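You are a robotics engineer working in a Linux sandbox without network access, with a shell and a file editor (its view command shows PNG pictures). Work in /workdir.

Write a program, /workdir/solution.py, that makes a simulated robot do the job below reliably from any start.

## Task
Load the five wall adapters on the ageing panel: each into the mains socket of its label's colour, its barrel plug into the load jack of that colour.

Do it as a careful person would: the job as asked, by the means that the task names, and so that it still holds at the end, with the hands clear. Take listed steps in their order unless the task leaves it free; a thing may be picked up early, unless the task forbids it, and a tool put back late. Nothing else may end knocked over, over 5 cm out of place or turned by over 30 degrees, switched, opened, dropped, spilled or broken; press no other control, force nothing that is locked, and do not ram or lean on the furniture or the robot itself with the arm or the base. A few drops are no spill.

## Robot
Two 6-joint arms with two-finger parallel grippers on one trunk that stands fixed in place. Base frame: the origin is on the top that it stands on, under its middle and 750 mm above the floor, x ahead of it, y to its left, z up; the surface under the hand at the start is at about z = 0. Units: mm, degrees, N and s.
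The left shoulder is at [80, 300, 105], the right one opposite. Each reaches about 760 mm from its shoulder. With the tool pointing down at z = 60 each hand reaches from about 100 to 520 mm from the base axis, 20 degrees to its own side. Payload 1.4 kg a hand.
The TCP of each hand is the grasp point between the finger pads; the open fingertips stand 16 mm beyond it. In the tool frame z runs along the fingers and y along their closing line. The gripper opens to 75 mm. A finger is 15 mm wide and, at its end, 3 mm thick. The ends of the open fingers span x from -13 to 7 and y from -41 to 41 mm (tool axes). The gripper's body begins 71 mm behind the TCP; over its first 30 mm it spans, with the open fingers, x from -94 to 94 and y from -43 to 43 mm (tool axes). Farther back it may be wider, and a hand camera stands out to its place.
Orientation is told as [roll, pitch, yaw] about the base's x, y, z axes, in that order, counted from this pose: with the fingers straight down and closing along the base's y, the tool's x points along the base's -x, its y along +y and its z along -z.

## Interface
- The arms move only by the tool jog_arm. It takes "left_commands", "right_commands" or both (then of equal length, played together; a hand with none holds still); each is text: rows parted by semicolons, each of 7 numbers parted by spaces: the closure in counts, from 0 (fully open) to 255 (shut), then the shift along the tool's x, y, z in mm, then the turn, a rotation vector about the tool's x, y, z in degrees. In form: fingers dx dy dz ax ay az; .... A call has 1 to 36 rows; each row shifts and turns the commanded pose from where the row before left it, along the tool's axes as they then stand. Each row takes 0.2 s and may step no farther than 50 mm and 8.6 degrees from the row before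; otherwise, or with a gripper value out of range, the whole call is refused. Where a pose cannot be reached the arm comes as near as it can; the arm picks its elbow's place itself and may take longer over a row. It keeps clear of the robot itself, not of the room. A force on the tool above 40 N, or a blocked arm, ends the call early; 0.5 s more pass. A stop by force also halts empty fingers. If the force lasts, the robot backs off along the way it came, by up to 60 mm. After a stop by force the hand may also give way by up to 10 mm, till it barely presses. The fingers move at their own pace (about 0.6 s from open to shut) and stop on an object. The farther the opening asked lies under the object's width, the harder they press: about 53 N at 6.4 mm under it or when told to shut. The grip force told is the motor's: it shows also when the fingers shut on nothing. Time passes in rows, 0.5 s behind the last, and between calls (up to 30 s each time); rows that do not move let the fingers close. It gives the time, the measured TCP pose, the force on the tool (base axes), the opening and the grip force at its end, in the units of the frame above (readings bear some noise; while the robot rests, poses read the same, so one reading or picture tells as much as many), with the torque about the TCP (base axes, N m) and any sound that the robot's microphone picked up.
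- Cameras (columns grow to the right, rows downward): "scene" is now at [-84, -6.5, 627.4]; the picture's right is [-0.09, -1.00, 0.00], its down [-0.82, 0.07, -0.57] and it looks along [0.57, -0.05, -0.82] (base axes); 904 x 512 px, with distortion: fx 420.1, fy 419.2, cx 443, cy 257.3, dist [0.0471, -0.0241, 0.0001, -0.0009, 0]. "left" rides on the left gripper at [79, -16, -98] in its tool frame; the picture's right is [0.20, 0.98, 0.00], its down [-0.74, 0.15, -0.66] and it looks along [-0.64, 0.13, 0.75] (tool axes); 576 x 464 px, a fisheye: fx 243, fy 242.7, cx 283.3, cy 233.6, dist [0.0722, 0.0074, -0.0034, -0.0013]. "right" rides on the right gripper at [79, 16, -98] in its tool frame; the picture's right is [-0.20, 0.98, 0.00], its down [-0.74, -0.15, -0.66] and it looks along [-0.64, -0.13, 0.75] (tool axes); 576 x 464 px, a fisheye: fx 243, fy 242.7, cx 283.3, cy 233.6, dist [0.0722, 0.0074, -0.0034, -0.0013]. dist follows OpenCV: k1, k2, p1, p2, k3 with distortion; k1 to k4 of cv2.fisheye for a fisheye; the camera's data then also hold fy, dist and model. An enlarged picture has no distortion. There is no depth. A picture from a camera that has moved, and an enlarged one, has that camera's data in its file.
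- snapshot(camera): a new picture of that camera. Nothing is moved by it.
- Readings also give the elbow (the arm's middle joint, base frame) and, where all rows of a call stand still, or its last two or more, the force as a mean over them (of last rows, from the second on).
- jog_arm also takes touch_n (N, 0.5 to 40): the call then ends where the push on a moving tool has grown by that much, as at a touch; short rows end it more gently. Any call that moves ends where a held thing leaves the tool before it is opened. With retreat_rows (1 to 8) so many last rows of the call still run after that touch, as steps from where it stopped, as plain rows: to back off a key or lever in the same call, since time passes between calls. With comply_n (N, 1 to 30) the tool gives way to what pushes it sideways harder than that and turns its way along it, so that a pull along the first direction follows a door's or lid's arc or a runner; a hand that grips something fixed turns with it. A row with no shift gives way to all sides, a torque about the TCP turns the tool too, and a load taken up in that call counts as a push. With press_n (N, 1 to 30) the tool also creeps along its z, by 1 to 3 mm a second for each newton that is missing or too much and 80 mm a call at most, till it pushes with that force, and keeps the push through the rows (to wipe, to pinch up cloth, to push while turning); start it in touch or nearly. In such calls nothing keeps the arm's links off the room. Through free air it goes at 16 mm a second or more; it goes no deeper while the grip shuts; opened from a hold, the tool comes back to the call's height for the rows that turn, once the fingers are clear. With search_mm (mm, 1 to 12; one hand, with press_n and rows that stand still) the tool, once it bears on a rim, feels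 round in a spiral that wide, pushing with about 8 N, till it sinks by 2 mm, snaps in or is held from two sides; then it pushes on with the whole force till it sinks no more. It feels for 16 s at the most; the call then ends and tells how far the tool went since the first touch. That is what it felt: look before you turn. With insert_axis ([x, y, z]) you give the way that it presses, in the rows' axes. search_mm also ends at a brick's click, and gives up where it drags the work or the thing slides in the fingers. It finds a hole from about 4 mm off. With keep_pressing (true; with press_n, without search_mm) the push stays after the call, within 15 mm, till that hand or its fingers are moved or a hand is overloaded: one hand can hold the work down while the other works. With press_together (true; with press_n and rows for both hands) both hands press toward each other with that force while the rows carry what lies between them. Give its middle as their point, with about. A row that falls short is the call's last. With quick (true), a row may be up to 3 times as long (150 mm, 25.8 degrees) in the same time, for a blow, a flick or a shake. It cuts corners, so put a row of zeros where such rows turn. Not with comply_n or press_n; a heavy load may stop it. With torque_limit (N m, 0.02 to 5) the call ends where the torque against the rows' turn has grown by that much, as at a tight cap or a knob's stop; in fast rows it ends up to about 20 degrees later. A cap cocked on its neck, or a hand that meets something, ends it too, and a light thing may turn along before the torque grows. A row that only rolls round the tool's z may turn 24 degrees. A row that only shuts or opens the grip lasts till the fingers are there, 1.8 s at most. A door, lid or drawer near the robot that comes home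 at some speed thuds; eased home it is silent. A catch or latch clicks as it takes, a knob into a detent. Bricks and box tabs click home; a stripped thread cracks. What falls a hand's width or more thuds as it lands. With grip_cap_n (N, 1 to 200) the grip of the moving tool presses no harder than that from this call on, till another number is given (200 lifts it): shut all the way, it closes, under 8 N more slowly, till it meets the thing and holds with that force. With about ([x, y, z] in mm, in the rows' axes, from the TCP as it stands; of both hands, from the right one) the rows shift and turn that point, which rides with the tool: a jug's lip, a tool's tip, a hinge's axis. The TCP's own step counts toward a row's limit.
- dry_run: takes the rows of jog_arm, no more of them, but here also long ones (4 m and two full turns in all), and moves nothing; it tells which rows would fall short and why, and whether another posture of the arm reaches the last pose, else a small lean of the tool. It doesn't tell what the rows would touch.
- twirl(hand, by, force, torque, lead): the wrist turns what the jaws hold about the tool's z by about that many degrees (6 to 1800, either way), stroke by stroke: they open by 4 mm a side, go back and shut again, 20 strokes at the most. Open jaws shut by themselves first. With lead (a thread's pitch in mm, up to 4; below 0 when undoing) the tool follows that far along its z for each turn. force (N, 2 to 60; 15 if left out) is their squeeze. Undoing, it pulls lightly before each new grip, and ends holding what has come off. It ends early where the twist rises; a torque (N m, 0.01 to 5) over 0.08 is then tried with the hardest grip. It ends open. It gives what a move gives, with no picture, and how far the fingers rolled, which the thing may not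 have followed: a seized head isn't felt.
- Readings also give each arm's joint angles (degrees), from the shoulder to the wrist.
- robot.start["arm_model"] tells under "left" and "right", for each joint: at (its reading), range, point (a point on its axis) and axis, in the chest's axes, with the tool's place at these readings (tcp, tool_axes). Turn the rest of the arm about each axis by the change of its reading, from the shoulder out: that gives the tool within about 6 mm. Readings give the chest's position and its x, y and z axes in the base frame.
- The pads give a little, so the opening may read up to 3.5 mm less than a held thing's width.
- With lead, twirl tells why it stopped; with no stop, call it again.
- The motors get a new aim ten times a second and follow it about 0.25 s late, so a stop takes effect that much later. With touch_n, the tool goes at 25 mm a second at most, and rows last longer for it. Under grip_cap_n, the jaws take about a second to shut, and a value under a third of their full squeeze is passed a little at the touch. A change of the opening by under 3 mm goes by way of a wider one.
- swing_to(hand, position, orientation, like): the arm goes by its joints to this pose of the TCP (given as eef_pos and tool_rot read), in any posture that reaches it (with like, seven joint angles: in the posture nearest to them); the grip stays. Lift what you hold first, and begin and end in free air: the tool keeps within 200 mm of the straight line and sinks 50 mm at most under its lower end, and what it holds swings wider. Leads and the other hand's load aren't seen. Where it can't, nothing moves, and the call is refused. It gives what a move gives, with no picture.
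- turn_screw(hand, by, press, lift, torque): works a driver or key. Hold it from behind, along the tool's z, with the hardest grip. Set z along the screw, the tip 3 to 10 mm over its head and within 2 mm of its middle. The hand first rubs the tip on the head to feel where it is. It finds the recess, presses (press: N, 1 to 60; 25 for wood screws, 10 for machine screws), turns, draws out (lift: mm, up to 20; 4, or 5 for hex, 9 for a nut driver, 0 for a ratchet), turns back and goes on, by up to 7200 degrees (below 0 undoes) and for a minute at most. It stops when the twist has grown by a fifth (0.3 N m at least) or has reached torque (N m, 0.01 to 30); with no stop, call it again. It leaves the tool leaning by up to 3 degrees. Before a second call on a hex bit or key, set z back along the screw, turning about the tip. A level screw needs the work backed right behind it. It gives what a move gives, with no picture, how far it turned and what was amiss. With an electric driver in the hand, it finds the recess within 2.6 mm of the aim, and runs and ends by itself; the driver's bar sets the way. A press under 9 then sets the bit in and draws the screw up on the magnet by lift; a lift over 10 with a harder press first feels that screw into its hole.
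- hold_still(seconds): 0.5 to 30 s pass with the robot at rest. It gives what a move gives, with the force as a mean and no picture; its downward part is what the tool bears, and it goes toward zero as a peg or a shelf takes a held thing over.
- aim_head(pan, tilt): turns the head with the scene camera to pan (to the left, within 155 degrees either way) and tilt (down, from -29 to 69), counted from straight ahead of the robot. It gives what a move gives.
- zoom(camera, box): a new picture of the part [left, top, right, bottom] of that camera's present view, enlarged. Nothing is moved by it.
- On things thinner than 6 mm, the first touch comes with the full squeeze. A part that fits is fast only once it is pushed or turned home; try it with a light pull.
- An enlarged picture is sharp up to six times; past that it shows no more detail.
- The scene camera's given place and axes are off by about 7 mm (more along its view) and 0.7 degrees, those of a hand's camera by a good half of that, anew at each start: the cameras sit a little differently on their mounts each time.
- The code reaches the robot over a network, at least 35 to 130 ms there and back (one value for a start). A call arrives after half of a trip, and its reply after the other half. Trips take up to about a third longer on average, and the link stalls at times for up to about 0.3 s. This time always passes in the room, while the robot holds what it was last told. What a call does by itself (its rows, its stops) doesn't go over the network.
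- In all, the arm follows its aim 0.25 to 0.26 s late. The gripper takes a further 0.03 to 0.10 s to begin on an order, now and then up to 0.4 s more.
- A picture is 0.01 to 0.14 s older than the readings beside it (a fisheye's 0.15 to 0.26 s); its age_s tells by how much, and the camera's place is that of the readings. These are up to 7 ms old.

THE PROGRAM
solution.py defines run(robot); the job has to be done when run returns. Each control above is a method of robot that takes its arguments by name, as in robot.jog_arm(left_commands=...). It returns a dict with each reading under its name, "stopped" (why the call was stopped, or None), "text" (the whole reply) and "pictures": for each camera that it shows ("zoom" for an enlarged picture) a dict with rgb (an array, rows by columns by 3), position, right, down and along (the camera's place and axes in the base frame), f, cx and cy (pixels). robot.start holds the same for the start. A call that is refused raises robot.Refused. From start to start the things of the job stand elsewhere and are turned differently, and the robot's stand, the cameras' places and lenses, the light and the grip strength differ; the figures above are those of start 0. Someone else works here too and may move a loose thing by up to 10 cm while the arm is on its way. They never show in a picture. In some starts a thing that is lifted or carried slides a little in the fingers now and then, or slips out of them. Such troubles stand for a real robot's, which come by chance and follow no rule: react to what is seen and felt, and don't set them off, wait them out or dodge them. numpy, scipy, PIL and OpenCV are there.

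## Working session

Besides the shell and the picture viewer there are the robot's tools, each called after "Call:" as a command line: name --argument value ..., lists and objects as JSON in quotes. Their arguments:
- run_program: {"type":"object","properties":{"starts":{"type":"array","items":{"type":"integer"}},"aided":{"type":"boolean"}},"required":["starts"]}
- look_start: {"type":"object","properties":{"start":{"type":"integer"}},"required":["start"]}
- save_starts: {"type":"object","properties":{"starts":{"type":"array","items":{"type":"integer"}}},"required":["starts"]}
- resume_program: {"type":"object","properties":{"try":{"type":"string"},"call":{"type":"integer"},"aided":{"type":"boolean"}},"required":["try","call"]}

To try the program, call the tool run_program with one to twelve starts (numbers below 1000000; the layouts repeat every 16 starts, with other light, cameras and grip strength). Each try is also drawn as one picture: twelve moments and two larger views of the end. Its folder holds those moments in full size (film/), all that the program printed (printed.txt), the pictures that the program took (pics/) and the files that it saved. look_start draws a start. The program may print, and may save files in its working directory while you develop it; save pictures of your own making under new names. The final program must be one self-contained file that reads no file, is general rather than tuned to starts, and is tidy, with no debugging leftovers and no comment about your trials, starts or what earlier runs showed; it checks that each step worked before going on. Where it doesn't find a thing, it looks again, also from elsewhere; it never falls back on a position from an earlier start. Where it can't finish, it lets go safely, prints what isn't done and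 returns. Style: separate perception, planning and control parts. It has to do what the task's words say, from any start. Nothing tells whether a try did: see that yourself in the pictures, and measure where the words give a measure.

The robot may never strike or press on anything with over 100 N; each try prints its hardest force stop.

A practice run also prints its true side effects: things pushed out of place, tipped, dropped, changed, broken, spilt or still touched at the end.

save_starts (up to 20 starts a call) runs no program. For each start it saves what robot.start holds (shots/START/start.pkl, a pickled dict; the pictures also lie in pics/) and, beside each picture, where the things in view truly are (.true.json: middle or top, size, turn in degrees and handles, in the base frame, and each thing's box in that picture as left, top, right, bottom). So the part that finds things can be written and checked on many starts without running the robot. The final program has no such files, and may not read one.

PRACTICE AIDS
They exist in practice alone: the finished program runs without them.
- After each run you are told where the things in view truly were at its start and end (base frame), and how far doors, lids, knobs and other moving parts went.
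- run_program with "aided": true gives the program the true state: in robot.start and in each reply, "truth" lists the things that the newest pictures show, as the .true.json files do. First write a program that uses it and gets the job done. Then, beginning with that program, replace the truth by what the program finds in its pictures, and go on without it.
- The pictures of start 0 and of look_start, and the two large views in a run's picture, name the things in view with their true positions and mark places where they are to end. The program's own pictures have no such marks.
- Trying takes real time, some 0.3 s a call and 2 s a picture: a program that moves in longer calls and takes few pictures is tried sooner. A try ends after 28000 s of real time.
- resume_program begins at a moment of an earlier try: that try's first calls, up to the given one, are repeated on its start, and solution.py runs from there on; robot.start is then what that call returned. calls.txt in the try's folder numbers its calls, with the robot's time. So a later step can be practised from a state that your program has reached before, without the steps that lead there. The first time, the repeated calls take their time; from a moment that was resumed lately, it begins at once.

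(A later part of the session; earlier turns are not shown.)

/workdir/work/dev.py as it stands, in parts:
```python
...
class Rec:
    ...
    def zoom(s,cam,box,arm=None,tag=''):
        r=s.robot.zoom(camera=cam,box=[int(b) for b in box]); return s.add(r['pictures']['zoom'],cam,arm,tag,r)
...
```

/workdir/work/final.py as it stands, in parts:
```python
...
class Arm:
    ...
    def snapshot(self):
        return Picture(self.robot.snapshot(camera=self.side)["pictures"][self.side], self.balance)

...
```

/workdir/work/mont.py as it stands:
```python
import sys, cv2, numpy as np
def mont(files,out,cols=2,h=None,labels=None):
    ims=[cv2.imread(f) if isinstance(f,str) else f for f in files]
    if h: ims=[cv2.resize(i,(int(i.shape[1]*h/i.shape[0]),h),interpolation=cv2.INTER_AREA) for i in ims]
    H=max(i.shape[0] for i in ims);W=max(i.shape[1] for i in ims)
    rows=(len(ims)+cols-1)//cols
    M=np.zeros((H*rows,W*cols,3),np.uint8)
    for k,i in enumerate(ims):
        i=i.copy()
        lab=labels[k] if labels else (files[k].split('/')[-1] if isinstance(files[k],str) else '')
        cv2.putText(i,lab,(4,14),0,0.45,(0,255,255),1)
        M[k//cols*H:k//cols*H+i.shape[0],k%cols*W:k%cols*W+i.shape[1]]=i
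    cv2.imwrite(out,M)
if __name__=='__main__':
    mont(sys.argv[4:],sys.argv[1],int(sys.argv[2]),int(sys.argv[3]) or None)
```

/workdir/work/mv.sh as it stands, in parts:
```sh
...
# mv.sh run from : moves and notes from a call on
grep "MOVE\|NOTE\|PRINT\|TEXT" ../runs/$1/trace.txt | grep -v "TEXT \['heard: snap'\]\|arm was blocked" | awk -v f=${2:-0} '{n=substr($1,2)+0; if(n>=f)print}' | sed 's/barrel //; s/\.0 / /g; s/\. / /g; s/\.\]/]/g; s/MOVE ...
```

```bash
cd /workdir; cat work/src/g_skills.py; cat work/build.py; cat work/dev_solution.py
```

```text
# ==================================================================================================
# Control: picking up, plugging in and putting down
# ==================================================================================================

STANDOFF = 4.0  # from the contacts to the panel while they are lined up
AIMS = [(0, 0), (0, 0), (0, 3), (0, -3), (2.5, 0), (-2.5, 0)]  # tried in turn, as y and z from the socket


class Worker(Arm):
    """An arm with the skills of the job."""

    held = None  # the pose of the part that it holds, in tool axes
    roll = 0.0   # of a plug that is held across its corners

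    @property
    def load(self):
        """The held part's pose on the bench."""
        return self.hand @ self.held

    def pose_for(self, x, y, z, tilt, yaw=0):
        """A hand pose, with y and yaw counted toward this arm's own side."""
        return pose_at([x, self.outward * y, z], 0, -tilt, self.outward * yaw) @ FINGERS_DOWN

    def park(self):
        """Rises, and goes to where it is clear of the work and out of the scene camera's way."""
        rest = self.chain.chest @ self.pose_for(320, 375, 110, 15)
        for _ in range(3):
            with contextlib.suppress(Setback):
                if norm(twist_between(self.hand, rest)) > 25:
                    self.move(shifted(self.hand, max(0, 105 - self.hand[2, 3]) * Z), rest, pace=35)
        self.anchor()

    def calibrate(self):
        """Looks at the panel from several sides, to learn the arm's flaws and where its fingers are."""
        self.anchor()
        self.set_opening(FULL_OPENING)
        self.look()
        views = [self.view]
        for vantage in ((-70, 200, 125, 35, 0), (-130, 200, 140, 15, -25), (-130, 60, 130, 35, 15),
                        (-70, 0, 125, 30, -10), (-80, 120, 115, 25, -35), (-110, 140, 150, 20, 10),
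                        (-60, 260, 120, 25, -15), (-150, 20, 110, 25, -20)):
            with contextlib.suppress(Setback):
                self.move(self.pose_for(*vantage))
                self.look()
                views.append(self.view)
            if len(self.sightings) >= 6 and (mount := locate_fingers(views, self.mount, self.width)) is not None:
                self.mount = mount
                self.learn()
                return
        raise Setback(f"the {self.side} camera doesn't make out the panel and its own fingers")

    def find(self, part, known, middle, reach, expected=None):
        """The exact pose of a part that lies within reach of a point under the camera, or None."""
        picture = self.close_up(lattice(*np.column_stack([middle - reach, middle + reach]), [0, 26]))
        detected = detect_parts([self.view, picture], [part], known, middle - reach - 35, middle + reach + 35)
        for rough in (detected.get(part), expected):
            if rough is not None:
                pose = pose_on_bench(self.close_up(body_corners(part.kind, rough, 8)), part, rough)
                if pose is not None:
                    return pose
        return None

    def look_over(self, spot):
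        """Looks down on a point of the bench; tells whether the arm gets there."""
        for tilt in (25, 5, -15):
            hand = pose_at([min(spot[0], -65), spot[1], 115], pitch=-tilt) @ FINGERS_DOWN
            if self.leeway(hand) > 5 and self.can_follow([hand]):
                self.move(hand)
                self.look()
                return True
        return False

    def approach(self, move, pose, others):
        """Goes over the part and gives its exact pose, or None if it isn't there."""
        self.opening = move.grip.opening
        hand = level(pose) @ move.grip.hand
        self.move(shifted(hand, TRAVEL_HEIGHT * Z), shifted(hand, LOOKOUT * Z))
        self.look()
        if is_toppled(move.part, pose):
            return pose
        if has_entered(move.part, pose):
            return self.see_socket(move.part)
        return self.find(move.part, others, pose[:2, 3], 55, pose)

    def follow(self, part, pose):
        """Looks anew at a part that lies at about this pose."""
        from_hand = inv(self.hand) @ pose
        self.look()
        guess = self.hand @ from_hand
        pose = pose_near(self.close_up(body_corners(part.kind, guess, 8)), part, guess)
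        if pose is None:
            raise Setback(f"the {part} doesn't show where it lay")
        return pose

    def pick_up(self, move, pose):
        part, grip = move.part, move.grip

        def above(height):
            return shifted(level(pose) @ grip.hand, height * Z)

        hover = part.kind.half_height - part.kind.pinch[2] + (4 if move.among_leads else 10)
        if move.among_leads:  # fingers that come down shut and open just over the part brush leads aside
            self.set_opening(1)
        self.move(above(LOOKOUT), above(hover + 6))
        for height, tolerance in ((hover, (4, 2.5, 4)), (0, (3, 2.5, 2.2))):
            for _ in range(4):
                self.settle(above(height))
                self.set_opening(grip.opening)
                pose = self.follow(part, pose)
                miss = twist_between(shifted(level(pose), height * Z), self.hand @ inv(grip.hand))
                trace("miss", miss)
                if np.all(abs(miss[:3]) < tolerance):
                    break
            else:
                raise Setback(f"the fingers don't get round the {part}")
        self.shut_on(move, pose)

    def shut_on(self, move, pose):
        part, grip, width = move.part, move.grip, 2 * move.part.kind.half_width
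        self.set_opening(0)
        trace("width", self.width)
        on_edge = part.kind is PLUG and self.width > width + 0.5  # a twisted lead may keep it so
        self.roll = angles_of(pose)[0] if on_edge else 0.0
        width *= abs(pose_at(0, self.roll)[1, :3]).sum()
        if not -3 < self.width - width < (0.5 if move.into_socket else 4):
            raise Setback(f"the fingers didn't shut cleanly on the {part}")
        offset = twist_between(self.hand @ inv(grip.hand), pose) * [1, 0, 1, 0, 1, 0]  # the pads centre it
        self.held = inv(grip.hand) @ from_twist(offset)
        if move.into_socket:
            self.track(part)

    def tow(self, move, pose):
        """Pinches a plug's lead against the bench and draws the plug along by it."""
        pinch = lying(move.part, *pose[:2, 3], angles_of(pose)[2]) @ move.grip.hand
        self.move(shifted(pinch, LOOKOUT * Z), shifted(pinch, 6 * Z))
        self.settle(pinch, force=-3 * Z)
        self.set_opening(0)
        trace("NOTE pinch", self.width, self.hand[:3, 3])
        self.move(shifted(self.hand, 4 * Z), shifted(move.goal @ move.grip.hand, 4 * Z), pace=8)
        trace("NOTE towed", self.width, self.hand[:3, 3])

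    def tip_over(self, move, pose, others):
        """Takes a toppled adapter by its top, stands it on an edge, and draws the lower finger from under it."""
        hand = level(pose) @ move.grip.hand
        self.move(shifted(hand, 18 * Z))
        self.look()
        self.settle(hand)
        self.set_opening(0)
        trace("NOTE shut", self.width)
        if self.width < 2 * ADAPTER.half_height - 5:
            raise Setback(f"the fingers didn't get hold of the toppled {move.part}")
        self.move(*(step @ move.grip.hand for step in route(move.part, level(pose), move.goal, others)), pace=14)
        self.set_opening(self.width + 6)
        away = shifted(self.hand, 35 * move.goal[:3, 2] * (X + Y))
        self.move(away, shifted(away, 50 * Z), shifted(level(move.goal) @ move.grip.hand, LOOKOUT * Z), pace=14)

    def holds(self, part):
        return self.held is not None and self.width > 2 * part.kind.half_width - 5

    def track(self, part):
        """Looks at the held part and gives its pose."""
        if not self.holds(part):
            raise Setback(f"the {part} has slipped out of the fingers")
        self.look()
        corners = raised(body_corners(part.kind, self.load, 8), (0, -part.kind.half_height / 2))
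        pose = pose_in_fingers(self.close_up(corners), part, self.load, self.roll)
        if pose is None:
            raise Setback(f"the {part} has turned in the fingers")
        self.held = inv(self.hand) @ pose
        return pose

    def check_grip(self, part, others):
        """Makes sure that the fingers still hold enough of the part, and can take it all the way home."""
        overlap = part.kind.half_height - carry_points(inv(self.held), FINGER_CORNER)[2]
        at_home = carry_points(part.seat @ inv(self.held), hand_points(2 * part.kind.half_width))
        if overlap < 0.55 * part.kind.half_height or Obstacles(others).clearance(at_home) < 0.5:
            raise Setback(f"the {part} has slid too far in the fingers")

    def carry(self, part, end, others):
        for pose in route(part, self.load, end, others):
            if norm(twist_between(self.load, pose)) > 4:
                self.move(pose @ inv(self.held), pace=14)

    def line_up(self, part, goal, others):
        tip = pose_at(part.kind.tip * X)
        for _ in range(4):
            self.check_grip(part, others)
            self.settle(goal @ inv(self.held))
            miss = twist_between(goal @ tip, self.track(part) @ tip)
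            trace("tip", miss)
            if norm(miss[1:3]) < 1.3:
                return

    def press_home(self, part):
        """Pushes ever harder till the contacts snap home; tells whether they did."""
        hand = shifted(self.hand, gap(part, self.load) * X)
        for force in part.kind.pushes:
            if force > part.kind.pushes[0] and not self.heard_snap:
                self.settle(hand, force=force / 4 * X)  # the wiggle frees a part that has jammed askew
            self.thrust(hand, force * X)
            if self.heard_snap:
                self.thrust(hand, 0.75 * force * X)  # the snap comes a little before the end of the way
            self.track(part)
            trace("GAP", round(gap(part, self.load), 2), force, self.heard_snap, twist_between(part.seat, self.load))
            if self.heard_snap and gap(part, self.load) < MOST_GAP:
                break
            hand = part.seat @ inv(self.held)
        return self.heard_snap

    def plug_in(self, part, others):
        start = shifted(part.seat, -(part.kind.depth + STANDOFF) * X)
        taken_in_socket = has_entered(part, self.load)
        if not taken_in_socket:
            self.carry(part, shifted(start, -8 * X), others)
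            self.track(part)
        for aim in AIMS:
            self.heard_snap = False
            if not has_entered(part, self.load):
                self.line_up(part, shifted(start, [0, *aim]), others)
                self.settle(shifted(start, [STANDOFF + 6, *aim]) @ inv(self.held), force=3 * X)
                self.track(part)
                trace("GAP", round(gap(part, self.load), 2))
            if has_entered(part, self.load) and self.press_home(part):
                return
            self.back_off(part)
            withstands_pull = gap(part, self.track(part)) < 2 * MOST_GAP
            trace("NOTE pulled", round(gap(part, self.load), 1))
            if taken_in_socket and withstands_pull:  # it had snapped home before
                return
        raise Setback(f"the {part} doesn't go into its socket")

    def back_off(self, part):
        """Draws the held part straight back till its contacts are clear of the panel."""
        depth = part.kind.depth - gap(part, self.load)
        if depth > 3:
            self.thrust(shifted(self.hand, -depth * X), -part.kind.pushes[0] / 4 * X)
        if depth > -STANDOFF:
            self.move(shifted(self.hand, -2 * STANDOFF * X))

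    def put_down(self, part, place, others):
        self.carry(part, shifted(place, 8 * Z), others)
        with contextlib.suppress(Setback):
            self.track(part)
        self.settle(place @ inv(self.held), force=-1.0 * Z)

    def let_go(self, opening):
        """Eases any strain, opens the fingers and lifts them away."""
        self.held = None
        with contextlib.suppress(Setback):
            if abs(self.joints - self.aim()).max() > 1.5:
                self.move(self.hand)
        with contextlib.suppress(Setback):
            self.set_opening(opening)
        self.sag = np.clip(self.sag, -0.3, 0.3)
        with contextlib.suppress(Setback):
            if self.hand[2, 3] < LOOKOUT:
                self.move(shifted(self.hand, [-2, 0, 25]), shifted(self.hand, [-4, 0, 50]), pace=12)

    def see_socket(self, part):
        return pose_in_socket(self.close_up(body_corners(part.kind, part.seat, 12)), part)


import glob,re,sys
src=''.join(open(f).read() for f in sorted(glob.glob('/workdir/work/src/*.py')))
dev=src+'''

TRACE=[True]
def trace(*a):
    if TRACE[0]: print('  ',*a)
np.set_printoptions(precision=2,suppress=True,linewidth=200)
'''
open('/workdir/work/prog.py','w').write(dev)
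final=''.join(l for l in src.splitlines(True) if not l.strip().startswith('trace('))
open('/workdir/work/final.py','w').write(final.rstrip()+'\n')
import sys; sys.path.insert(0,'/workdir/work')
import proxy,prog,shutil,random,os
DROPS=float(open('/workdir/work/drops.txt').read())
def run(robot):
    shutil.copy('/workdir/work/prog.py','prog_used.py')
    if robot.start['time']>1:
        init=prog.Worker.__init__; ready=prog.Job.get_ready
        def parked(s,*a): init(s,*a); s.park()
        def seeded(s):
            ready(s); T=s.robot.snapshot(camera='scene')['truth']
            for p in prog.PARTS:
                t=[t for t in T if p.colour in t['name'] and p.kind.name in t['name'] and 'lead' not in t['name']]
                if t and t[0]['centre'][2]>38 and t[0]['centre'][0]>395: s.note(p,p.seat)
        prog.Worker.__init__=parked; prog.Job.get_ready=seeded
    elif DROPS==-2:
        import numpy as np
        rnd=random.Random(robot.start['pictures']['scene']['f']); press=prog.Worker.press_home; thrust=prog.Worker.thrust; off=[None]; did=set()
        def press2(s,part):
            if part not in did:
                did.add(part); a=rnd.choice((90,90,60,120,-90,0,180)); off[0]=rnd.uniform(5,9)*np.array([0,np.cos(np.radians(a)),np.sin(np.radians(a))]); prog.trace('NOTE OFF',off[0].round())
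            return press(s,part)
        def thrust2(s,hand,force):
            if off[0] is not None: hand=prog.shifted(hand,off[0]); force=force*rnd.uniform(.5,.9); off[0]=None
            thrust(s,hand,force)
        prog.Worker.press_home=press2; prog.Worker.thrust=thrust2
    elif DROPS<0:
        import numpy as np
        ready=prog.Job.get_ready; rnd=random.Random(robot.start['left_eef_pos'][0]+robot.start['pictures']['scene']['f'])
        def toppling(s):
            ready(s)
            if np.median(robot.start['pictures']['right']['rgb'])>200: return
            for colour,times in zip(rnd.sample(prog.COLOURS,2),(1,2)):
                p=prog.Part(colour,prog.ADAPTER); way=rnd.choice((-90,90))
                for k in range(times):
                    s.take_stock()
                    if p not in s.poses: break
                    s.note(p,prog.level(s.poses[p])@prog.pose_at(0,way)); prog.trace('NOTE z',s.poses[p][2,3]); pl=s.planner(); m=pl.shift(p,pl.resting_places(p,{}))
                    prog.trace('NOTE TOPPLING',colour,way,bool(m))
                    if m: s.attempt(m); s.history.clear()
                    else: s.seen_close.clear()
                for k in range(4):
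                    s.take_stock()
                    if p not in s.poses or not prog.is_toppled(p,s.poses[p]): break
                    pl=s.planner(); m=pl.shift(p,pl.resting_places(p,{}))
                    if m: s.attempt(m)
                s.history.clear()
            prog.MOST_STEPS=0
        prog.Job.get_ready=toppling
    elif DROPS:
        red=[t for t in robot.start['truth'] if t['name']=='red-label wall adapter'][0]['centre']
        if all(abs(red[0]-x)+abs(red[1]-y)>4 for x,y in ((301,196),(336,88))):
            rnd=random.Random(red[1]); carry=prog.Worker.carry; rows=prog.Worker.rows; left=[6]; due=[None]
            def carry2(s,*a):
                due[0]=rnd.randint(6,26) if left[0] and rnd.random()<DROPS else None
                try: carry(s,*a)
                finally: due[0]=None
            def rows2(s,path):
                r,p=rows(s,path)
                if due[0] is not None:
                    if due[0]<len(r):
                        k=max(0,min(due[0],len(r)-2)); c=str(round(255*(1-(s.width+10)/75)))
                        r[k:]=[c+x[x.index(' '):] for x in r[k:]]; due[0]=None; left[0]-=1; prog.trace('NOTE DROP at z',round(s.load[2,3]))
                    else: due[0]-=len(r)
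                return r,p
            prog.Worker.carry=carry2; prog.Worker.rows=rows2
    proxy.wrap(robot,prog.run)
```

```bash
cd /workdir; cat work/src/e_plan.py
```

```text
# ==================================================================================================
# Planning: room for the hand
# ==================================================================================================

FINGERS_DOWN = np.diag([-1.0, 1.0, -1.0, 1.0])  # the tool's axes at roll, pitch and yaw 0
LOOKOUT = 75.0                                  # how far above a grip the hand first looks at a part
TRAVEL_HEIGHT = 95.0                            # how far above a grip the hand arrives
CARRYING_HEIGHT = 100.0                         # at which a part's lead, too, clears the other parts
LEAD_OVERSHOOT = 55.0                           # a part goes this much too far to draw its lead into line
PANEL_BOXES = [(pose_at([45, 0, PANEL_HEIGHT / 2]), [45, PANEL_HALF_LENGTH, PANEL_HEIGHT / 2]),
               (pose_at([60, 0, PANEL_HEIGHT + 10]), [25, PANEL_HALF_LENGTH, 10])]


class Obstacles:
    """The panel and some parts, as boxes."""

    def __init__(self, poses):
        boxes = list(PANEL_BOXES)
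        for part, pose in poses.items():
            kind = part.kind
            for start, end, *halves in ((kind.rear, kind.face, kind.half_width, kind.half_height),
                                        (kind.face, kind.tip, 0.65 * kind.half_width, 3),
                                        (kind.tail - 15, kind.rear, 3.5, 3.5)):
                boxes.append((pose @ pose_at((start + end) / 2 * X), [(end - start) / 2, *halves]))
        self.to_box = inv(np.array([pose for pose, _ in boxes]))
        self.halves = np.array([halves for _, halves in boxes])

    def clearance(self, points):
        local = points @ self.to_box[:, :3, :3].transpose(0, 2, 1) + self.to_box[:, None, :3, 3]
        return (abs(local) - self.halves[:, None]).max(-1).min()


@functools.cache
def hand_points(opening):
    """Points on the fingers, the gripper's body and the camera, in tool axes."""
    points = [lattice([-45, 0, 45], np.linspace(-45, 45, 5), [-71]),
              lattice([70, 94], np.linspace(-38, 38, 5), [-80, -110])]
    for z in np.arange(15.5, -60, -5):
        front, back, thickness = (np.interp(z, [-60, -22, -12, 15.5], course) for course in
                                  ([-38, -30, -23, -4], [22, 10, 7, 7], [18, 9, 6.5, 2.5]))
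        sides = np.outer([1, -1], [opening / 2, opening / 2 + thickness]).ravel()
        points.append(lattice(np.linspace(front, back, 5), sides, [z]))
    return np.vstack(points)


def raised(points, heights):
    return np.vstack([points + height * Z for height in heights])


@dataclass(frozen=True)
class Grip:
    kind: Kind
    tilt: float
    slide: float = 0.0  # along the part, from the usual place
    gap: float = 8.0    # from the part to each open finger
    turn: float = 0.0   # 180 takes it from the front
    rise: float = 0.0   # above the usual place

    def hand(self):
        """The hand's pose in the part's frame."""
        middle = pose_at((self.kind.pinch[0] + 5 + self.slide) * X, yaw=self.turn)
        corner = middle @ pose_at([-5, 0, self.kind.pinch[2] + self.rise], pitch=-self.tilt)
        return corner @ FINGERS_DOWN @ pose_at(-FINGER_CORNER)

    @property
    def plain(self):
        """The usual grip with the hand turned as in this one."""
        return Grip(self.kind, self.tilt, turn=self.turn)

    @property
    def opening(self):
        return 2 * (self.kind.half_width + self.gap)

    @property
    def by_lead(self):
        return self.slide < self.kind.tail

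    @property
    def oddness(self):
        lean = self.tilt - self.kind.tilt
        return max(lean / 5, -lean / 10) + abs(self.slide) / 10 + (8 - self.gap) / 3 + self.turn / 90 + self.rise / 3

    def likeness(self, other):
        return (self.tilt == other.tilt) / 2 + (self.slide == other.slide) + (self.gap == other.gap)

    def room(self, pose, obstacles):
        """How near the open hand comes to anything while it descends on a part at this pose."""
        points = carry_points(pose @ self.hand, hand_points(self.opening))
        return obstacles.clearance(raised(points, (0, 8, 18, 30, 45)))


@functools.cache
def grips_for(kind):
    tilts = kind.tilt + np.array([5, 0, -5, -10, -20, -30, -40])
    slides, rises = ((0, -12, 10, 22), (0, 7)) if kind is ADAPTER else ((0, -3, 8), (0,))
    return [Grip(kind, *choice) for choice in lattice(tilts, slides, (8, 4), (0, 180), rises)]


def level(pose):
    """The pose by which a part is gripped: as if it lay level, unless its nose points steeply down."""
    _, pitch, yaw = angles_of(pose)
    return pose_at(pose[:3, 3], 0, max(0, pitch - 8), yaw)


def route(part, start, end, others):
    """The poses through which a part is carried: out from under things, up, across and down."""
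    kind, obstacles = part.kind, Obstacles(others)
    top = lattice(np.linspace(kind.tail, kind.tip, 14), np.linspace(-1, 1, 7) * kind.half_width, [kind.half_height])
    column = raised(carry_points(start, top), np.arange(8, 50, 6))
    back = next((b for b in range(0, 100, 10) if obstacles.clearance(column - b * X) > 3), 0)
    ys = [start[1, 3], end[1, 3]]
    passes_adapter = kind is PLUG and part.partner in others and ys[0] > others[part.partner][1, 3] > ys[1]
    if passes_adapter or (kind is ADAPTER and ys[0] > ys[1] + SOCKET_PITCH):
        ys.insert(1, ys[1] - LEAD_OVERSHOOT)
    passed = any(abs(pose[1, 3] - np.clip(pose[1, 3], min(ys), max(ys))) < (30 if pose[2, 3] > 30 else 10)
                 for pose in others.values())
    height = CARRYING_HEIGHT if passed else max(start[2, 3] + 20, end[2, 3] + 5, 45)
    nearest = -kind.tip - 12
    across = min(start[0, 3] - back, nearest - (60 if passed else 0))
    yaws = [angles_of(start)[2]] + 2 * [angles_of(end)[2]]
    return [shifted(start, [-back, 0, 2]), shifted(start, [-back, 0, 20]),
            *(pose_at([across, y, height], yaw=yaw) for y, yaw in zip(ys, yaws)),
            pose_at([min(end[0, 3], nearest), ys[-1], height], yaw=yaws[-1]), end]


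# ==================================================================================================
# Planning: what is moved next, where to, and by which arm
#
# A loaded field's lead hangs out over the bench in a loop. Fingers that work under such a loop
# catch it, so a field is loaded only once the other sets are out of its lane.
# ==================================================================================================

LANE_HALF_WIDTH, LANE_LENGTH = 45.0, 215.0
FINGER_ROOM = 22.0
LEAD_SPAN = 190.0       # how far a lead's two ends can be set apart without pulling at each other
PAIR_SPACING = 56.0     # from an adapter to the plug that is laid beside it
PLUGGING_LEEWAY = 25.0  # an arm with less than this is too far stretched to aim well
MOST_SHIFTS, MOST_TOWS, MOST_FAILURES = 6, 3, 8  # for one part


@dataclass
class Move:
    part: Part
    arm: "Worker"
    grip: Grip
    goal: np.ndarray
    among_leads: bool
    done: bool = False
    failed: bool = False

    @property
    def into_socket(self):
        return np.allclose(self.goal, self.part.seat)

    def suits(self, planned, found, others):
        """Whether it still works for a part that is found at a pose other than the one planned for."""
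        change = twist_between(level(planned), level(found))
        return norm(change[:3]) < 15 and norm(change[3:]) < 25 and self.grip.room(level(found), Obstacles(others)) > 1


def lane(colour):
    """The y round which a loaded field's lead hangs."""
    return np.mean([Part(colour, kind).seat[1, 3] for kind in (ADAPTER, PLUG)])


def intrusion(colour, part, pose, margin=0.0):
    """How far a part at this pose, with a margin beside it, lies within that field's lane."""
    aside = LANE_HALF_WIDTH + margin + part.kind.half_width - abs(pose[1, 3] - lane(colour))
    return max(0.0, min(aside, pose[0, 3] + part.kind.tip + LANE_LENGTH))


def crowds(colour, part, pose, spare=0.0):
    """Whether a part lies in another field's lane, or so little beyond it that its lead would tow it in."""
    beyond = (pose[1, 3] - lane(colour)) * (lane(colour) - lane(part.colour)) > 0
    margin = np.interp(pose[0, 3], [-130, -90], [12, 45]) if beyond else 0
    return colour != part.colour and intrusion(colour, part, pose, margin + spare) > 0


def lying(part, x, y, yaw=0.0):
    return pose_at([x, y, part.kind.half_height], yaw=yaw)


def leaning(places):
    """At those places that leave room for the wrist: poses from which an adapter on its side falls flat."""
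    for place in places:
        for way in (1, -1):
            pivot = place @ pose_at([0, -way * ADAPTER.half_width, 3 - ADAPTER.half_height], roll=-65 * way)
            wrist = carry_points(pivot, 160 * Z)
            if -200 < wrist[0] < -120 and abs(wrist[1]) < 370:
                yield pivot @ pose_at([0, -way * ADAPTER.half_height, ADAPTER.half_width])


def room_at(part, place, poses):
    """How near a part that is laid at this place, or the hand that lays it there, comes to anything."""
    kind, obstacles = part.kind, Obstacles(without(poses, part))
    outline = lattice(np.linspace(kind.tail - 20, kind.tip, 16), np.linspace(-1, 1, 5) * kind.half_width, [-2])
    return min(Grip(kind, kind.tilt).room(place, obstacles), obstacles.clearance(carry_points(place, outline)))


class Planner:
    """Chooses the next move from where the parts lie now and from how the earlier moves went."""

    def __init__(self, poses, seated, arms, history):
        self.poses, self.seated, self.arms, self.history = poses, seated, arms, history
        self.loose = without(poses, *seated)
        self.loaded = {part.colour for part in seated}

    def failures(self, part):
        return [move for move in self.history if move.part == part and move.failed]

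    def move_for(self, part, even_if_crowded):
        """The next move toward getting this part home, or None."""
        if part.kind is ADAPTER and not has_entered(part, self.poses[part]):
            in_lane = [other for other, pose in self.loose.items() if crowds(part.colour, other, pose)]
            for other in sorted(in_lane, key=lambda other: abs(self.poses[other][1, 3] - lane(other.colour))):
                if move := self.set_aside(other):
                    return move
            if not even_if_crowded and any(intrusion(part.colour, other, self.poses[other]) > 12 for other in in_lane):
                return None
            if part.partner in self.loose and (move := self.prepare(part.partner)):
                return move
        if part.kind is PLUG and (move := self.tow(part)):
            return move
        options = [lambda: self.workable(part, [part.seat]), lambda: self.shift(part, self.resting_places(part, {}))]
        last_moves = [move for move in self.history if move.part == part][-2:]
        if sum(move.failed and move.into_socket for move in last_moves) == 2:  # it may lie better elsewhere
            options.reverse()
        return options[0]() or options[1]() or self.make_room(part)

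    def is_covered(self, part, pose, margin):
        """Whether another field's loop hangs over a part at this pose, or within the margin beside it."""
        return any(intrusion(colour, part, pose, margin) for colour in self.loaded - {part.colour})

    def tow(self, plug):
        """A move that draws a plug by its lead from under another field's loop into its own lane, or None."""
        pose, obstacles = self.poses[plug], Obstacles(without(self.poses, plug))
        tows = sum(move.part == plug and move.grip.by_lead for move in self.history)
        if tows >= MOST_TOWS or has_entered(plug, pose) or not self.is_covered(plug, pose, 10):
            return None
        yaw = angles_of(pose)[2]
        start = lying(plug, *pose[:2, 3], yaw)
        end_of_way = lying(plug, -180, lane(plug.colour) - 35 * start[1, 0], yaw / 2)
        for behind, finger_gap in itertools.product(range(50, 120, 10), (22, 14)):
            if not self.is_covered(plug, start @ pose_at(-behind * X), 10):
                goal = end_of_way @ pose_at(behind * X)
                way = [shifted(start, (TRAVEL_HEIGHT + 5) * Z), start, goal]
                grips = [Grip(PLUG, 0, -behind, finger_gap, turn) for turn in (0, 180)]
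                leeways = {(arm, grip): min(arm.leeway(start @ grip.hand), arm.leeway(goal @ grip.hand))
                           for arm in self.arms for grip in grips if grip.room(start, obstacles) > 4}
                for arm, grip in sorted(leeways, key=leeways.get, reverse=True):
                    if leeways[arm, grip] > 5 and arm.can_follow([step @ grip.hand for step in way]):
                        return Move(plug, arm, grip, goal, among_leads=False)
        return None

    def prepare(self, plug):
        """The move that a plug needs before its adapter is loaded, or None.

        An adapter that is carried past its plug twists the lead, and one loaded over it shuts it in.
        """
        pose, loaded = self.poses[plug], {plug.partner: plug.partner.seat}
        if pose[1, 3] > plug.partner.seat[1, 3] or Grip(PLUG, PLUG.tilt).room(level(pose), Obstacles(loaded)) < 3:
            return self.shift(plug, self.resting_places(plug, loaded))
        return None

    def make_room(self, part):
        """A move that takes away a loose part which leaves the fingers no room at this one, or None."""
        grip, pose = Grip(part.kind, part.kind.tilt), level(self.poses[part])
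        for other, other_pose in without(self.loose, part).items():
            if grip.room(pose, Obstacles({other: other_pose})) < min(2, grip.room(pose, Obstacles({}))):
                away = (place for place in self.resting_places(other, {})
                        if grip.room(pose, Obstacles({other: place})) > 8)
                if move := self.shift(other, away):
                    return move
        return None

    def loading_order(self):
        """The loose parts in the order in which loaded fields are least in the way of the parts to come."""
        def hindrance(first, later):
            covered = sum(ramp(intrusion(first, part, pose, 4 * FINGER_ROOM), 0, 5 * FINGER_ROOM) ** 4
                          for part, pose in self.loose.items() if part.colour == later)
            room_beyond = first in (COLOURS[0], COLOURS[-1])
            return covered * (1 if room_beyond else 5) + 10 * is_spread(later) * (not is_spread(first))

        def is_spread(colour):
            ys = [pose[1, 3] for part, pose in self.loose.items() if part.colour == colour]
            return np.ptp(ys) > 1.5 * SOCKET_PITCH

        waiting = [colour for colour in COLOURS if Part(colour, ADAPTER) in self.loose]
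        costs = {pair: hindrance(*pair) for pair in itertools.permutations(waiting, 2)}
        order = min(itertools.permutations(waiting),
                    key=lambda colours: sum(costs[pair] for pair in itertools.combinations(colours, 2)))
        begun = [colour for colour in COLOURS if colour not in waiting]
        parts = [Part(colour, kind) for colour in (*begun, *order) for kind in (ADAPTER, PLUG)]
        due = [part for part in parts if part in self.loose and (part.kind is ADAPTER or part.partner in self.seated)]
        return sorted(due, key=lambda part: len(self.failures(part)) >= MOST_FAILURES / 2)

    def set_aside(self, part):
        """A move that takes a part out of the other fields' lanes; a partner that lies in its way goes first."""
        y, partner = self.poses[part][1, 3], self.loose.get(part.partner)
        for place in itertools.islice(self.waiting_places(part), 3):
            way = np.sign(place[1, 3] - y) if abs(place[1, 3] - y) > 15 else np.sign(y)
            limit = way * place[1, 3] + PAIR_SPACING
            if partner is not None and way * y < way * partner[1, 3] < limit - 10:
                beyond = self.waiting_places(part.partner, lambda y: way * y >= limit)
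                move = self.shift(part.partner, itertools.islice(beyond, 3))
            else:
                move = self.shift(part, [place])
            if move:
                return move
        return None

    def waiting_places(self, part, allowed=lambda y: True):
        """Places in no other field's lane, free but for the part's partner, the nearest first."""
        start = self.poses[part][:2, 3]
        places = [lying(part, x, y) for x, y in lattice((-135, -115, -95), np.arange(-400, 386, 5))
                  if allowed(y) and norm([x, y] - start) < LEAD_SPAN]
        for place in sorted(places, key=lambda place: abs(place[1, 3] - start[1]) + place[0, 3]):
            if (not any(crowds(colour, part, place, 12) for colour in COLOURS)
                    and room_at(part, place, without(self.poses, part.partner)) > 8
                    and self.can_load_from(part, place)):
                yield place

    def can_load_from(self, part, place):
        hand = Grip(part.kind, part.kind.tilt - 5).hand
        return any(arm.leeway(place @ hand) > 8 and arm.leeway(part.seat @ hand) > PLUGGING_LEEWAY - 6
                   and arm.can_follow([shifted(place @ hand, TRAVEL_HEIGHT * Z), shifted(place @ hand, -15 * X)])
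                   for arm in self.arms)

    def resting_places(self, part, coming):
        """Places from which the part can well be loaded, free also of the coming poses, the best first."""
        poses = {**self.poses, **coming}
        start, partner = poses[part], poses.get(part.partner, poses[part])

        def cost(place):
            covered = sum(ramp(intrusion(colour, part, place, FINGER_ROOM), 0, 30) * (3 if colour in self.loaded else 1)
                          for colour in COLOURS if colour != part.colour)
            way = norm(place[:2, 3] - start[:2, 3]) / 200 + norm(place[:2, 3] - part.seat[:2, 3]) / 200
            return covered + way + abs(angles_of(place)[2]) / 60

        spots = lattice(np.arange(-100, -221, -30), np.arange(-360, 361, 20), (0, 35, -35, 80, -80))
        places = sorted((lying(part, *spot) for spot in spots if norm(spot[:2] - partner[:2, 3]) < LEAD_SPAN), key=cost)
        if part.kind is PLUG and is_home(part.partner, partner):
            before_jack = lattice(part.seat[1, 3] + [0, 10, -10], (-120, -100))
            places = [lying(part, x, y, -20) for y, x in before_jack] + places
        free = (place for place in places if norm(twist_between(start, place)) > 25
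                and min(room_at(part, place, poses), room_at(part, place, self.poses)) > 8)
        return (place for place in itertools.islice(free, 50) if self.can_load_from(part, place))

    def shift(self, part, places):
        shifts = sum(move.part == part and move.done and not move.into_socket for move in self.history)
        return self.workable(part, places) if shifts < MOST_SHIFTS else None

    def workable(self, part, goals):
        """The move to the first of these goals for which there is a grip and an arm, or None."""
        start, others, failures = level(self.poses[part]), without(self.poses, part), self.failures(part)
        if len(failures) >= MOST_FAILURES:
            return None
        obstacles, grips = Obstacles(others), grips_for(part.kind)
        if is_toppled(part, self.poses[part]):
            grips = [Grip(ADAPTER, 0, turn=turn, rise=ADAPTER.half_width - 4) for turn in (0, 180)]
            goals = leaning(goals)
        costs = {grip: grip.oddness + 4 * ramp(room, 8, 0) + sum(grip.likeness(old.grip) for old in failures)
                 for grip in grips if (room := grip.room(start, obstacles)) > 1.5}
        among_leads = any(intrusion(colour, part, start, FINGER_ROOM) for colour in self.loaded)

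        def leeways(pose, stances):
            """The joints' leeway at this pose, for those pairs of an arm and a plain grip that can work there."""
            least = PLUGGING_LEEWAY if is_home(part, pose) else 5
            return {(arm, plain): spare for arm, plain in stances if (spare := arm.leeway(pose @ plain.hand)) > least}

        @functools.cache
        def can_take(arm, plain):
            hand = start @ plain.hand
            return arm.can_follow([shifted(hand, (TRAVEL_HEIGHT + 5) * Z), hand, shifted(hand, -12 * X)])

        at_start = leeways(start, {(arm, grip.plain) for arm in self.arms for grip in costs})
        for goal in goals if at_start else ():
            at_goal = leeways(goal, at_start)
            rated = {(arm, grip): cost + 3 * ramp(min(at_start[arm, grip.plain], at_goal[arm, grip.plain]), 40, 0)
                     for grip, cost in costs.items() for arm in self.arms if (arm, grip.plain) in at_goal}
            choices = ((arm, grip) for arm, grip in sorted(rated, key=rated.get)
                       if grip.room(goal, obstacles) > 2 and grip.room(goal, Obstacles({})) > 5
                       and can_take(arm, grip.plain))
            for arm, grip in itertools.islice(choices, 8):
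                if arm.can_follow([pose @ grip.hand for pose in route(part, start, goal, others)]):
                    return Move(part, arm, grip, goal, among_leads)
        return None
```

```bash
cd /workdir; P=runs/041_start2014/pics; python3 - <<'E'
import cv2,sys
sys.path.insert(0,'work')
from mont import mont
P='runs/041_start2014/'
a=cv2.imread(P+'pics/649_right.png')[60:300,220:460]
a=cv2.resize(a,None,fx=2.2,fy=2.2,interpolation=cv2.INTER_CUBIC)
a=(255*(a/255.)**0.6).astype('uint8')
b=cv2.imread(P+'pics/650_zoom.png')
c=cv2.imread(P+'pics/646_zoom.png'); c=(255*(c/255.)**0.6).astype('uint8')
d=cv2.imread(P+'pics/644_zoom.png'); d=(255*(d/255.)**0.6).astype('uint8')
mont([a,d,c,cv2.imread(P+'film/09_670s.png')],'work/m0.png',2,500)
E
cat work/proxy.py; grep -l "NOTE towed" runs/*/printed.txt | wc -l; grep -h -A1 "NOTE pinch" runs/*/printed.txt | grep NOTE | head -40
```

```text
import pickle,time,traceback,builtins,copy,re
MOST=[1900]
class Enough(BaseException): pass
class Proxy:
    def __init__(s,robot):
        st=robot.start
        for c in ('scene','left','right'):
            if c not in st['pictures']: st['pictures'][c]=robot.snapshot(camera=c)['pictures'][c]
        if 'arm_model' not in st: st['arm_model']=pickle.load(open('/workdir/shots/0/start.pkl','rb'))['arm_model']
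        s._r=robot; s.start=robot.start; s.Refused=robot.Refused; s.log=[('start',{},s._slim(robot.start))]; s.truth={}; s.last=robot.start
    def _slim(s,r):
        r=dict(r); r['pictures']={c:{k:v for k,v in p.items() if k!='rgb'} for c,p in r['pictures'].items()}; return r
    def __getattr__(s,n):
        f=getattr(s._r,n)
        def g(**kw):
            if len(s.log)>MOST[0]: raise Enough()
            try: r=f(**kw)
            except Exception as e:
                s.log.append((n,kw,{'refused':str(e),'pictures':{}})); s.trace('REFUSED',n,e); raise
            s.log.append((n,kw,s._slim(r)))
            if 'time' in r:
                s.last=r
                odd=[l for l in r['text'].split('\n') if not l.startswith(('time','left_','right_','left joints','right joints','chest','head','stops so far'))]
                if odd: s.trace('TEXT',odd)
            if r['pictures']:
                for t in r.get('truth') or []: s.truth[t['name']]=t
            return r
        return g
    def save(s): pickle.dump(s.log,open('log.pkl','wb'))
def wrap(robot,fn):
    import prog
    p=Proxy(robot); t=time.time(); f=open('trace.txt','w')
    def trace(*a):
        if isinstance(a[0],str) and a[0]=='@': p.log[-1][2].setdefault('kept',[]).append(copy.deepcopy(a[1:])); return
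        builtins.print(re.sub(r'\[ ','[',re.sub(' +',' ',' '.join(map(str,(f'[{len(p.log)-1}]',)+a)))),file=f,flush=True)
    def pr(*a): trace('PRINT',*a); str(a[0]).startswith('Setback') or builtins.print(str(a[0])[:90] if str(a[0]).startswith('Not') else a[0])
    prog.trace=p.trace=trace; prog.print=pr
    try: fn(p)
    except Enough: pr('cut off')
    except Exception: pr(traceback.format_exc())
    finally: p.save(); print(f'real {time.time()-t:.0f}s cpu {time.process_time():.0f}s calls {len(p.log)}')
0
```

View /workdir/work/m0.png

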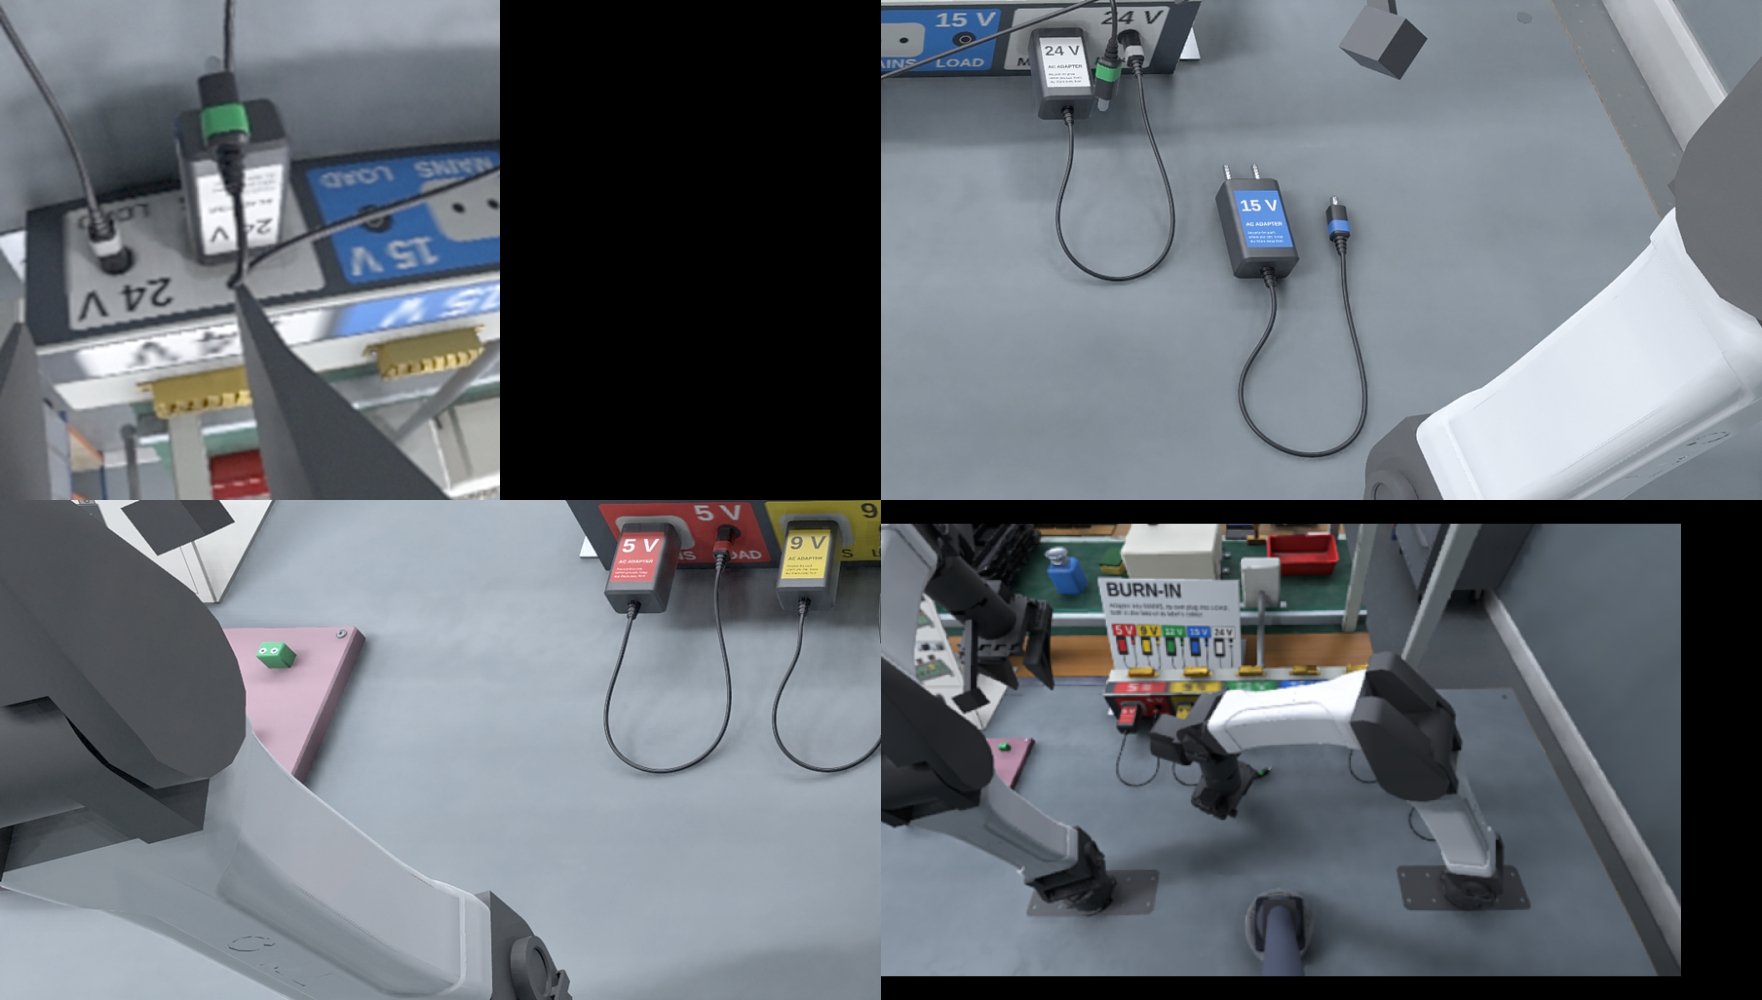

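```bash
cd /workdir; grep -H "NOTE pinch\|NOTE towed" runs/*/trace.txt | sed 's/runs\///; s/\/trace.txt//' | cut -c1-120 | head -60; ls runs | wc -l; df -h /workdir | tail -1; cat work/drops.txt; cat work/sm.sh; cat work/mv.sh
```

```text
029_start43:[49] NOTE pinch 0.0 [-139.97 -164.66 16.02]
029_start43:[50] NOTE towed 0.0 [-179.88 -89.03 21.11]
036_start214:[688] NOTE pinch 0.5 [-163.71 -148.28 14.44]
036_start214:[689] NOTE towed 0.5 [-180.57 -88.7 20.11]
036_start219:[687] NOTE pinch 0.5 [-135.9 -164.44 15.83]
036_start219:[688] NOTE towed 0.5 [-178.89 -87.07 21.04]
036_start238:[556] NOTE pinch 0.0 [-127.04 -147.02 16.13]
036_start238:[557] NOTE towed 0.0 [-178.8 21.36 21.65]
037_start315:[661] NOTE pinch 0.0 [-135.77 -167.3 15.47]
037_start315:[662] NOTE towed 0.0 [-176.72 -86.78 21.38]
037_start326:[654] NOTE pinch 0.0 [-167.25 -154.91 16.57]
037_start326:[655] NOTE towed 0.0 [-181.52 -86.44 20.97]
037_start331:[670] NOTE pinch 0.4 [-133.82 -158.79 16.08]
037_start331:[671] NOTE towed 0.5 [-179.15 -87.88 20.04]
038_start411:[709] NOTE pinch 0.8 [-135.3 -163.09 15.79]
038_start411:[710] NOTE towed 0.7 [-178.56 -88.58 22.26]
039_start502:[663] NOTE pinch 0.6 [-156.39 -141.29 15.82]
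039_start502:[664] NOTE towed 0.6 [-178.54 -89.55 19.84]
039_start507:[659] NOTE pinch 0.5 [-137.75 -162.58 16.45]
039_start507:[660] NOTE towed 0.5 [-178.17 -85.89 24.3 ]
039_start510:[721] NOTE pinch 0.0 [-122.58 -142.99 15.87]
039_start510:[722] NOTE towed 0.0 [-174.38 23.9 24.59]
117
/dev/vda        252G   17G   65G  21% /
0.35
#!/bin/bash
# the odd parts of runs: lines round anything that isn't a plain move
for r in "$@"; do echo "== $r"; grep "MOVE\|PRINT\|TEXT\|MISSING \['\|REFUSED\|NOTE" ../runs/$r/trace.txt | grep -v "TEXT \['heard: snap'\]\|arm was blocked\|All five" | grep -B1 -A${A:-0} --no-group-separator -v MOVE | sed 's/barrel //; s/\.0 / /g; s/\. / /g; s/\.\]/]/g; s/MOVE //; s/the commanded pose is now the measured one//; s/array//g; s/PRINT Setback: the//; s/NOTE //' | cut -c1-130 | head -${N:-22}; done
#!/bin/bash
# mv.sh run from : moves and notes from a call on
grep "MOVE\|NOTE\|PRINT\|TEXT" ../runs/$1/trace.txt | grep -v "TEXT \['heard: snap'\]\|arm was blocked" | awk -v f=${2:-0} '{n=substr($1,2)+0; if(n>=f)print}' | sed 's/barrel //; s/\.0 / /g; s/\. / /g; s/\.\]/]/g; s/MOVE //; s/array//g; s/\(\.[0-9]\)[0-9]*//g; s/PRINT Setback: the//; s/NOTE //' | cut -c1-110 | head -${N:-30}
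```

```bash
cd /workdir; cp solution.py work/final_v8.py; cat > solution.py <<'E'
import sys; sys.path.insert(0,'/workdir/work')
import proxy
def run(robot):
    def see(tag, r):
        print(tag, r['right_eef_pos'], r['right_tool_rot'], r['right_width'], r['right_gripper_force'])
        robot.snapshot(camera='right'); robot.zoom(camera='right', box=[200,100,380,280])
    see('start', robot.start)
    see('open8', robot.jog_arm(right_commands='228 0 0 0 0 0 0;228 0 0 0 0 0 0;228 0 0 0 0 0 0'))
    see('open', robot.jog_arm(right_commands='68 0 0 0 0 0 0;68 0 0 0 0 0 0;68 0 0 0 0 0 0'))
    for k in range(3):
        see('up', robot.jog_arm(right_commands=';'.join(['68 0 0 -10 0 0 0']*3)))
E
```

```text
(no output)
```

Call:
resume_program --try "041_start2014" --call 586 --aided true

```text
start 2014: the program ran to its end; ended at 677 s after 17 calls; force stops 0; side effects: green ageing lead is still touched; picture: runs/042_start2014/film.png
truly, at the start (base frame, mm): red-label adapter lead middle [195.0, 126.0, 4.0]; red-label wall adapter middle [274.0, 187.0, 13.0], turned -72.0 degrees; red-ring barrel plug middle [302.0, 135.0, 6.0], turned -72.0 degrees; yellow-label adapter lead middle [256.0, 327.0, 4.0]; yellow-label wall adapter middle [334.0, 389.0, 13.0], turned -71.0 degrees; yellow-ring barrel plug middle [362.0, 337.0, 6.0], turned -71.0 degrees; green-label adapter lead middle [234.0, -105.0, 4.0]; green-label wall adapter middle [330.0, -80.0, 13.0], turned -94.0 degrees; green-ring barrel plug middle [336.0, -139.0, 6.0], turned -94.0 degrees; blue-label adapter lead middle [261.0, -255.0, 4.0]; blue-label wall adapter middle [354.0, -218.0, 13.0], turned -88.0 degrees; blue-ring barrel plug middle [366.0, -276.0, 6.0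], turned -88.0 degrees; white-label adapter lead middle [225.0, -27.0, 4.0]; white-label wall adapter middle [298.0, 41.0, 13.0], turned -66.0 degrees; white-ring barrel plug middle [331.0, -8.0, 6.0], turned -66.0 degrees; burn-in chart middle [622.0, 224.0, 94.0], turned -93.0 degrees
truly, at the end (base frame, mm): red-label adapter lead middle [309.0, 269.0, 21.0]; red-label wall adapter middle [397.0, 300.0, 42.0], turned -90.0 degrees; red-ring barrel plug middle [412.0, 248.0, 42.0], turned -90.0 degrees; yellow-label adapter lead middle [308.0, 160.0, 22.0]; yellow-label wall adapter middle [398.0, 186.0, 42.0], turned -90.0 degrees; yellow-ring barrel plug middle [412.0, 134.0, 42.0], turned -90.0 degrees; green-label adapter lead middle [261.0, 90.0, 47.0]; green-label wall adapter middle [397.0, 72.0, 42.0], turned -90.0 degrees; green-ring barrel plug middle [252.0, 24.0, 57.0], turned -125.0 degrees; blue-label adapter lead middle [193.0, -288.0, 3.0]; white-label adapter lead middle [309.0, -186.0, 21.0]; white-label wall adapter middle [397.0, -156.0, 42.0], turned -90.0 degrees; white-ring barrel plug middle [412.0, -208.0, 42.0], turned -90.0 degrees; green terminal block middle [339.0, 543.0, 19.0], turned 0.0 degrees; copper rod coil middle [275.0, 545.0, 23.0], turned -90.0 degrees; small green capacitor middle [211.0, 543.0, 24.0], turned 90.0 degrees
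start [250.9, 52.8, 17.2] [4.2, -1.5, 153.2] 0.0 49.9
open8 [250.8, 53.0, 17.3] [4.1, -1.5, 153.2] 8.0 0.7
open [250.9, 53.3, 17.3] [4.1, -1.5, 153.3] 54.9 0.1
up [251.4, 53.6, 41.3] [5.1, -1.5, 153.3] 54.9 0.1
up [253.6, 57.0, 71.6] [4.8, -1.5, 153.4] 54.9 0.1
up [255.6, 58.2, 106.6] [4.1, -1.5, 153.4] 54.9 0.1
```

```bash
cd /workdir; ls runs/042_start2014/pics | grep png | tr '\n' ' '; python3 - <<'E'
import cv2,sys,glob
sys.path.insert(0,'work')
from mont import mont
fs=sorted(glob.glob('runs/042_start2014/pics/*zoom.png'))[-6:]
mont([(255*(cv2.imread(f)/255.)**0.6).astype('uint8') for f in fs],'work/m0.png',3,400)
E
```

```text
638_right.png 639_zoom.png 641_right.png 642_zoom.png 644_right.png 645_zoom.png 647_right.png 648_zoom.png 650_right.png 651_zoom.png 653_right.png 654_zoom.png 
```

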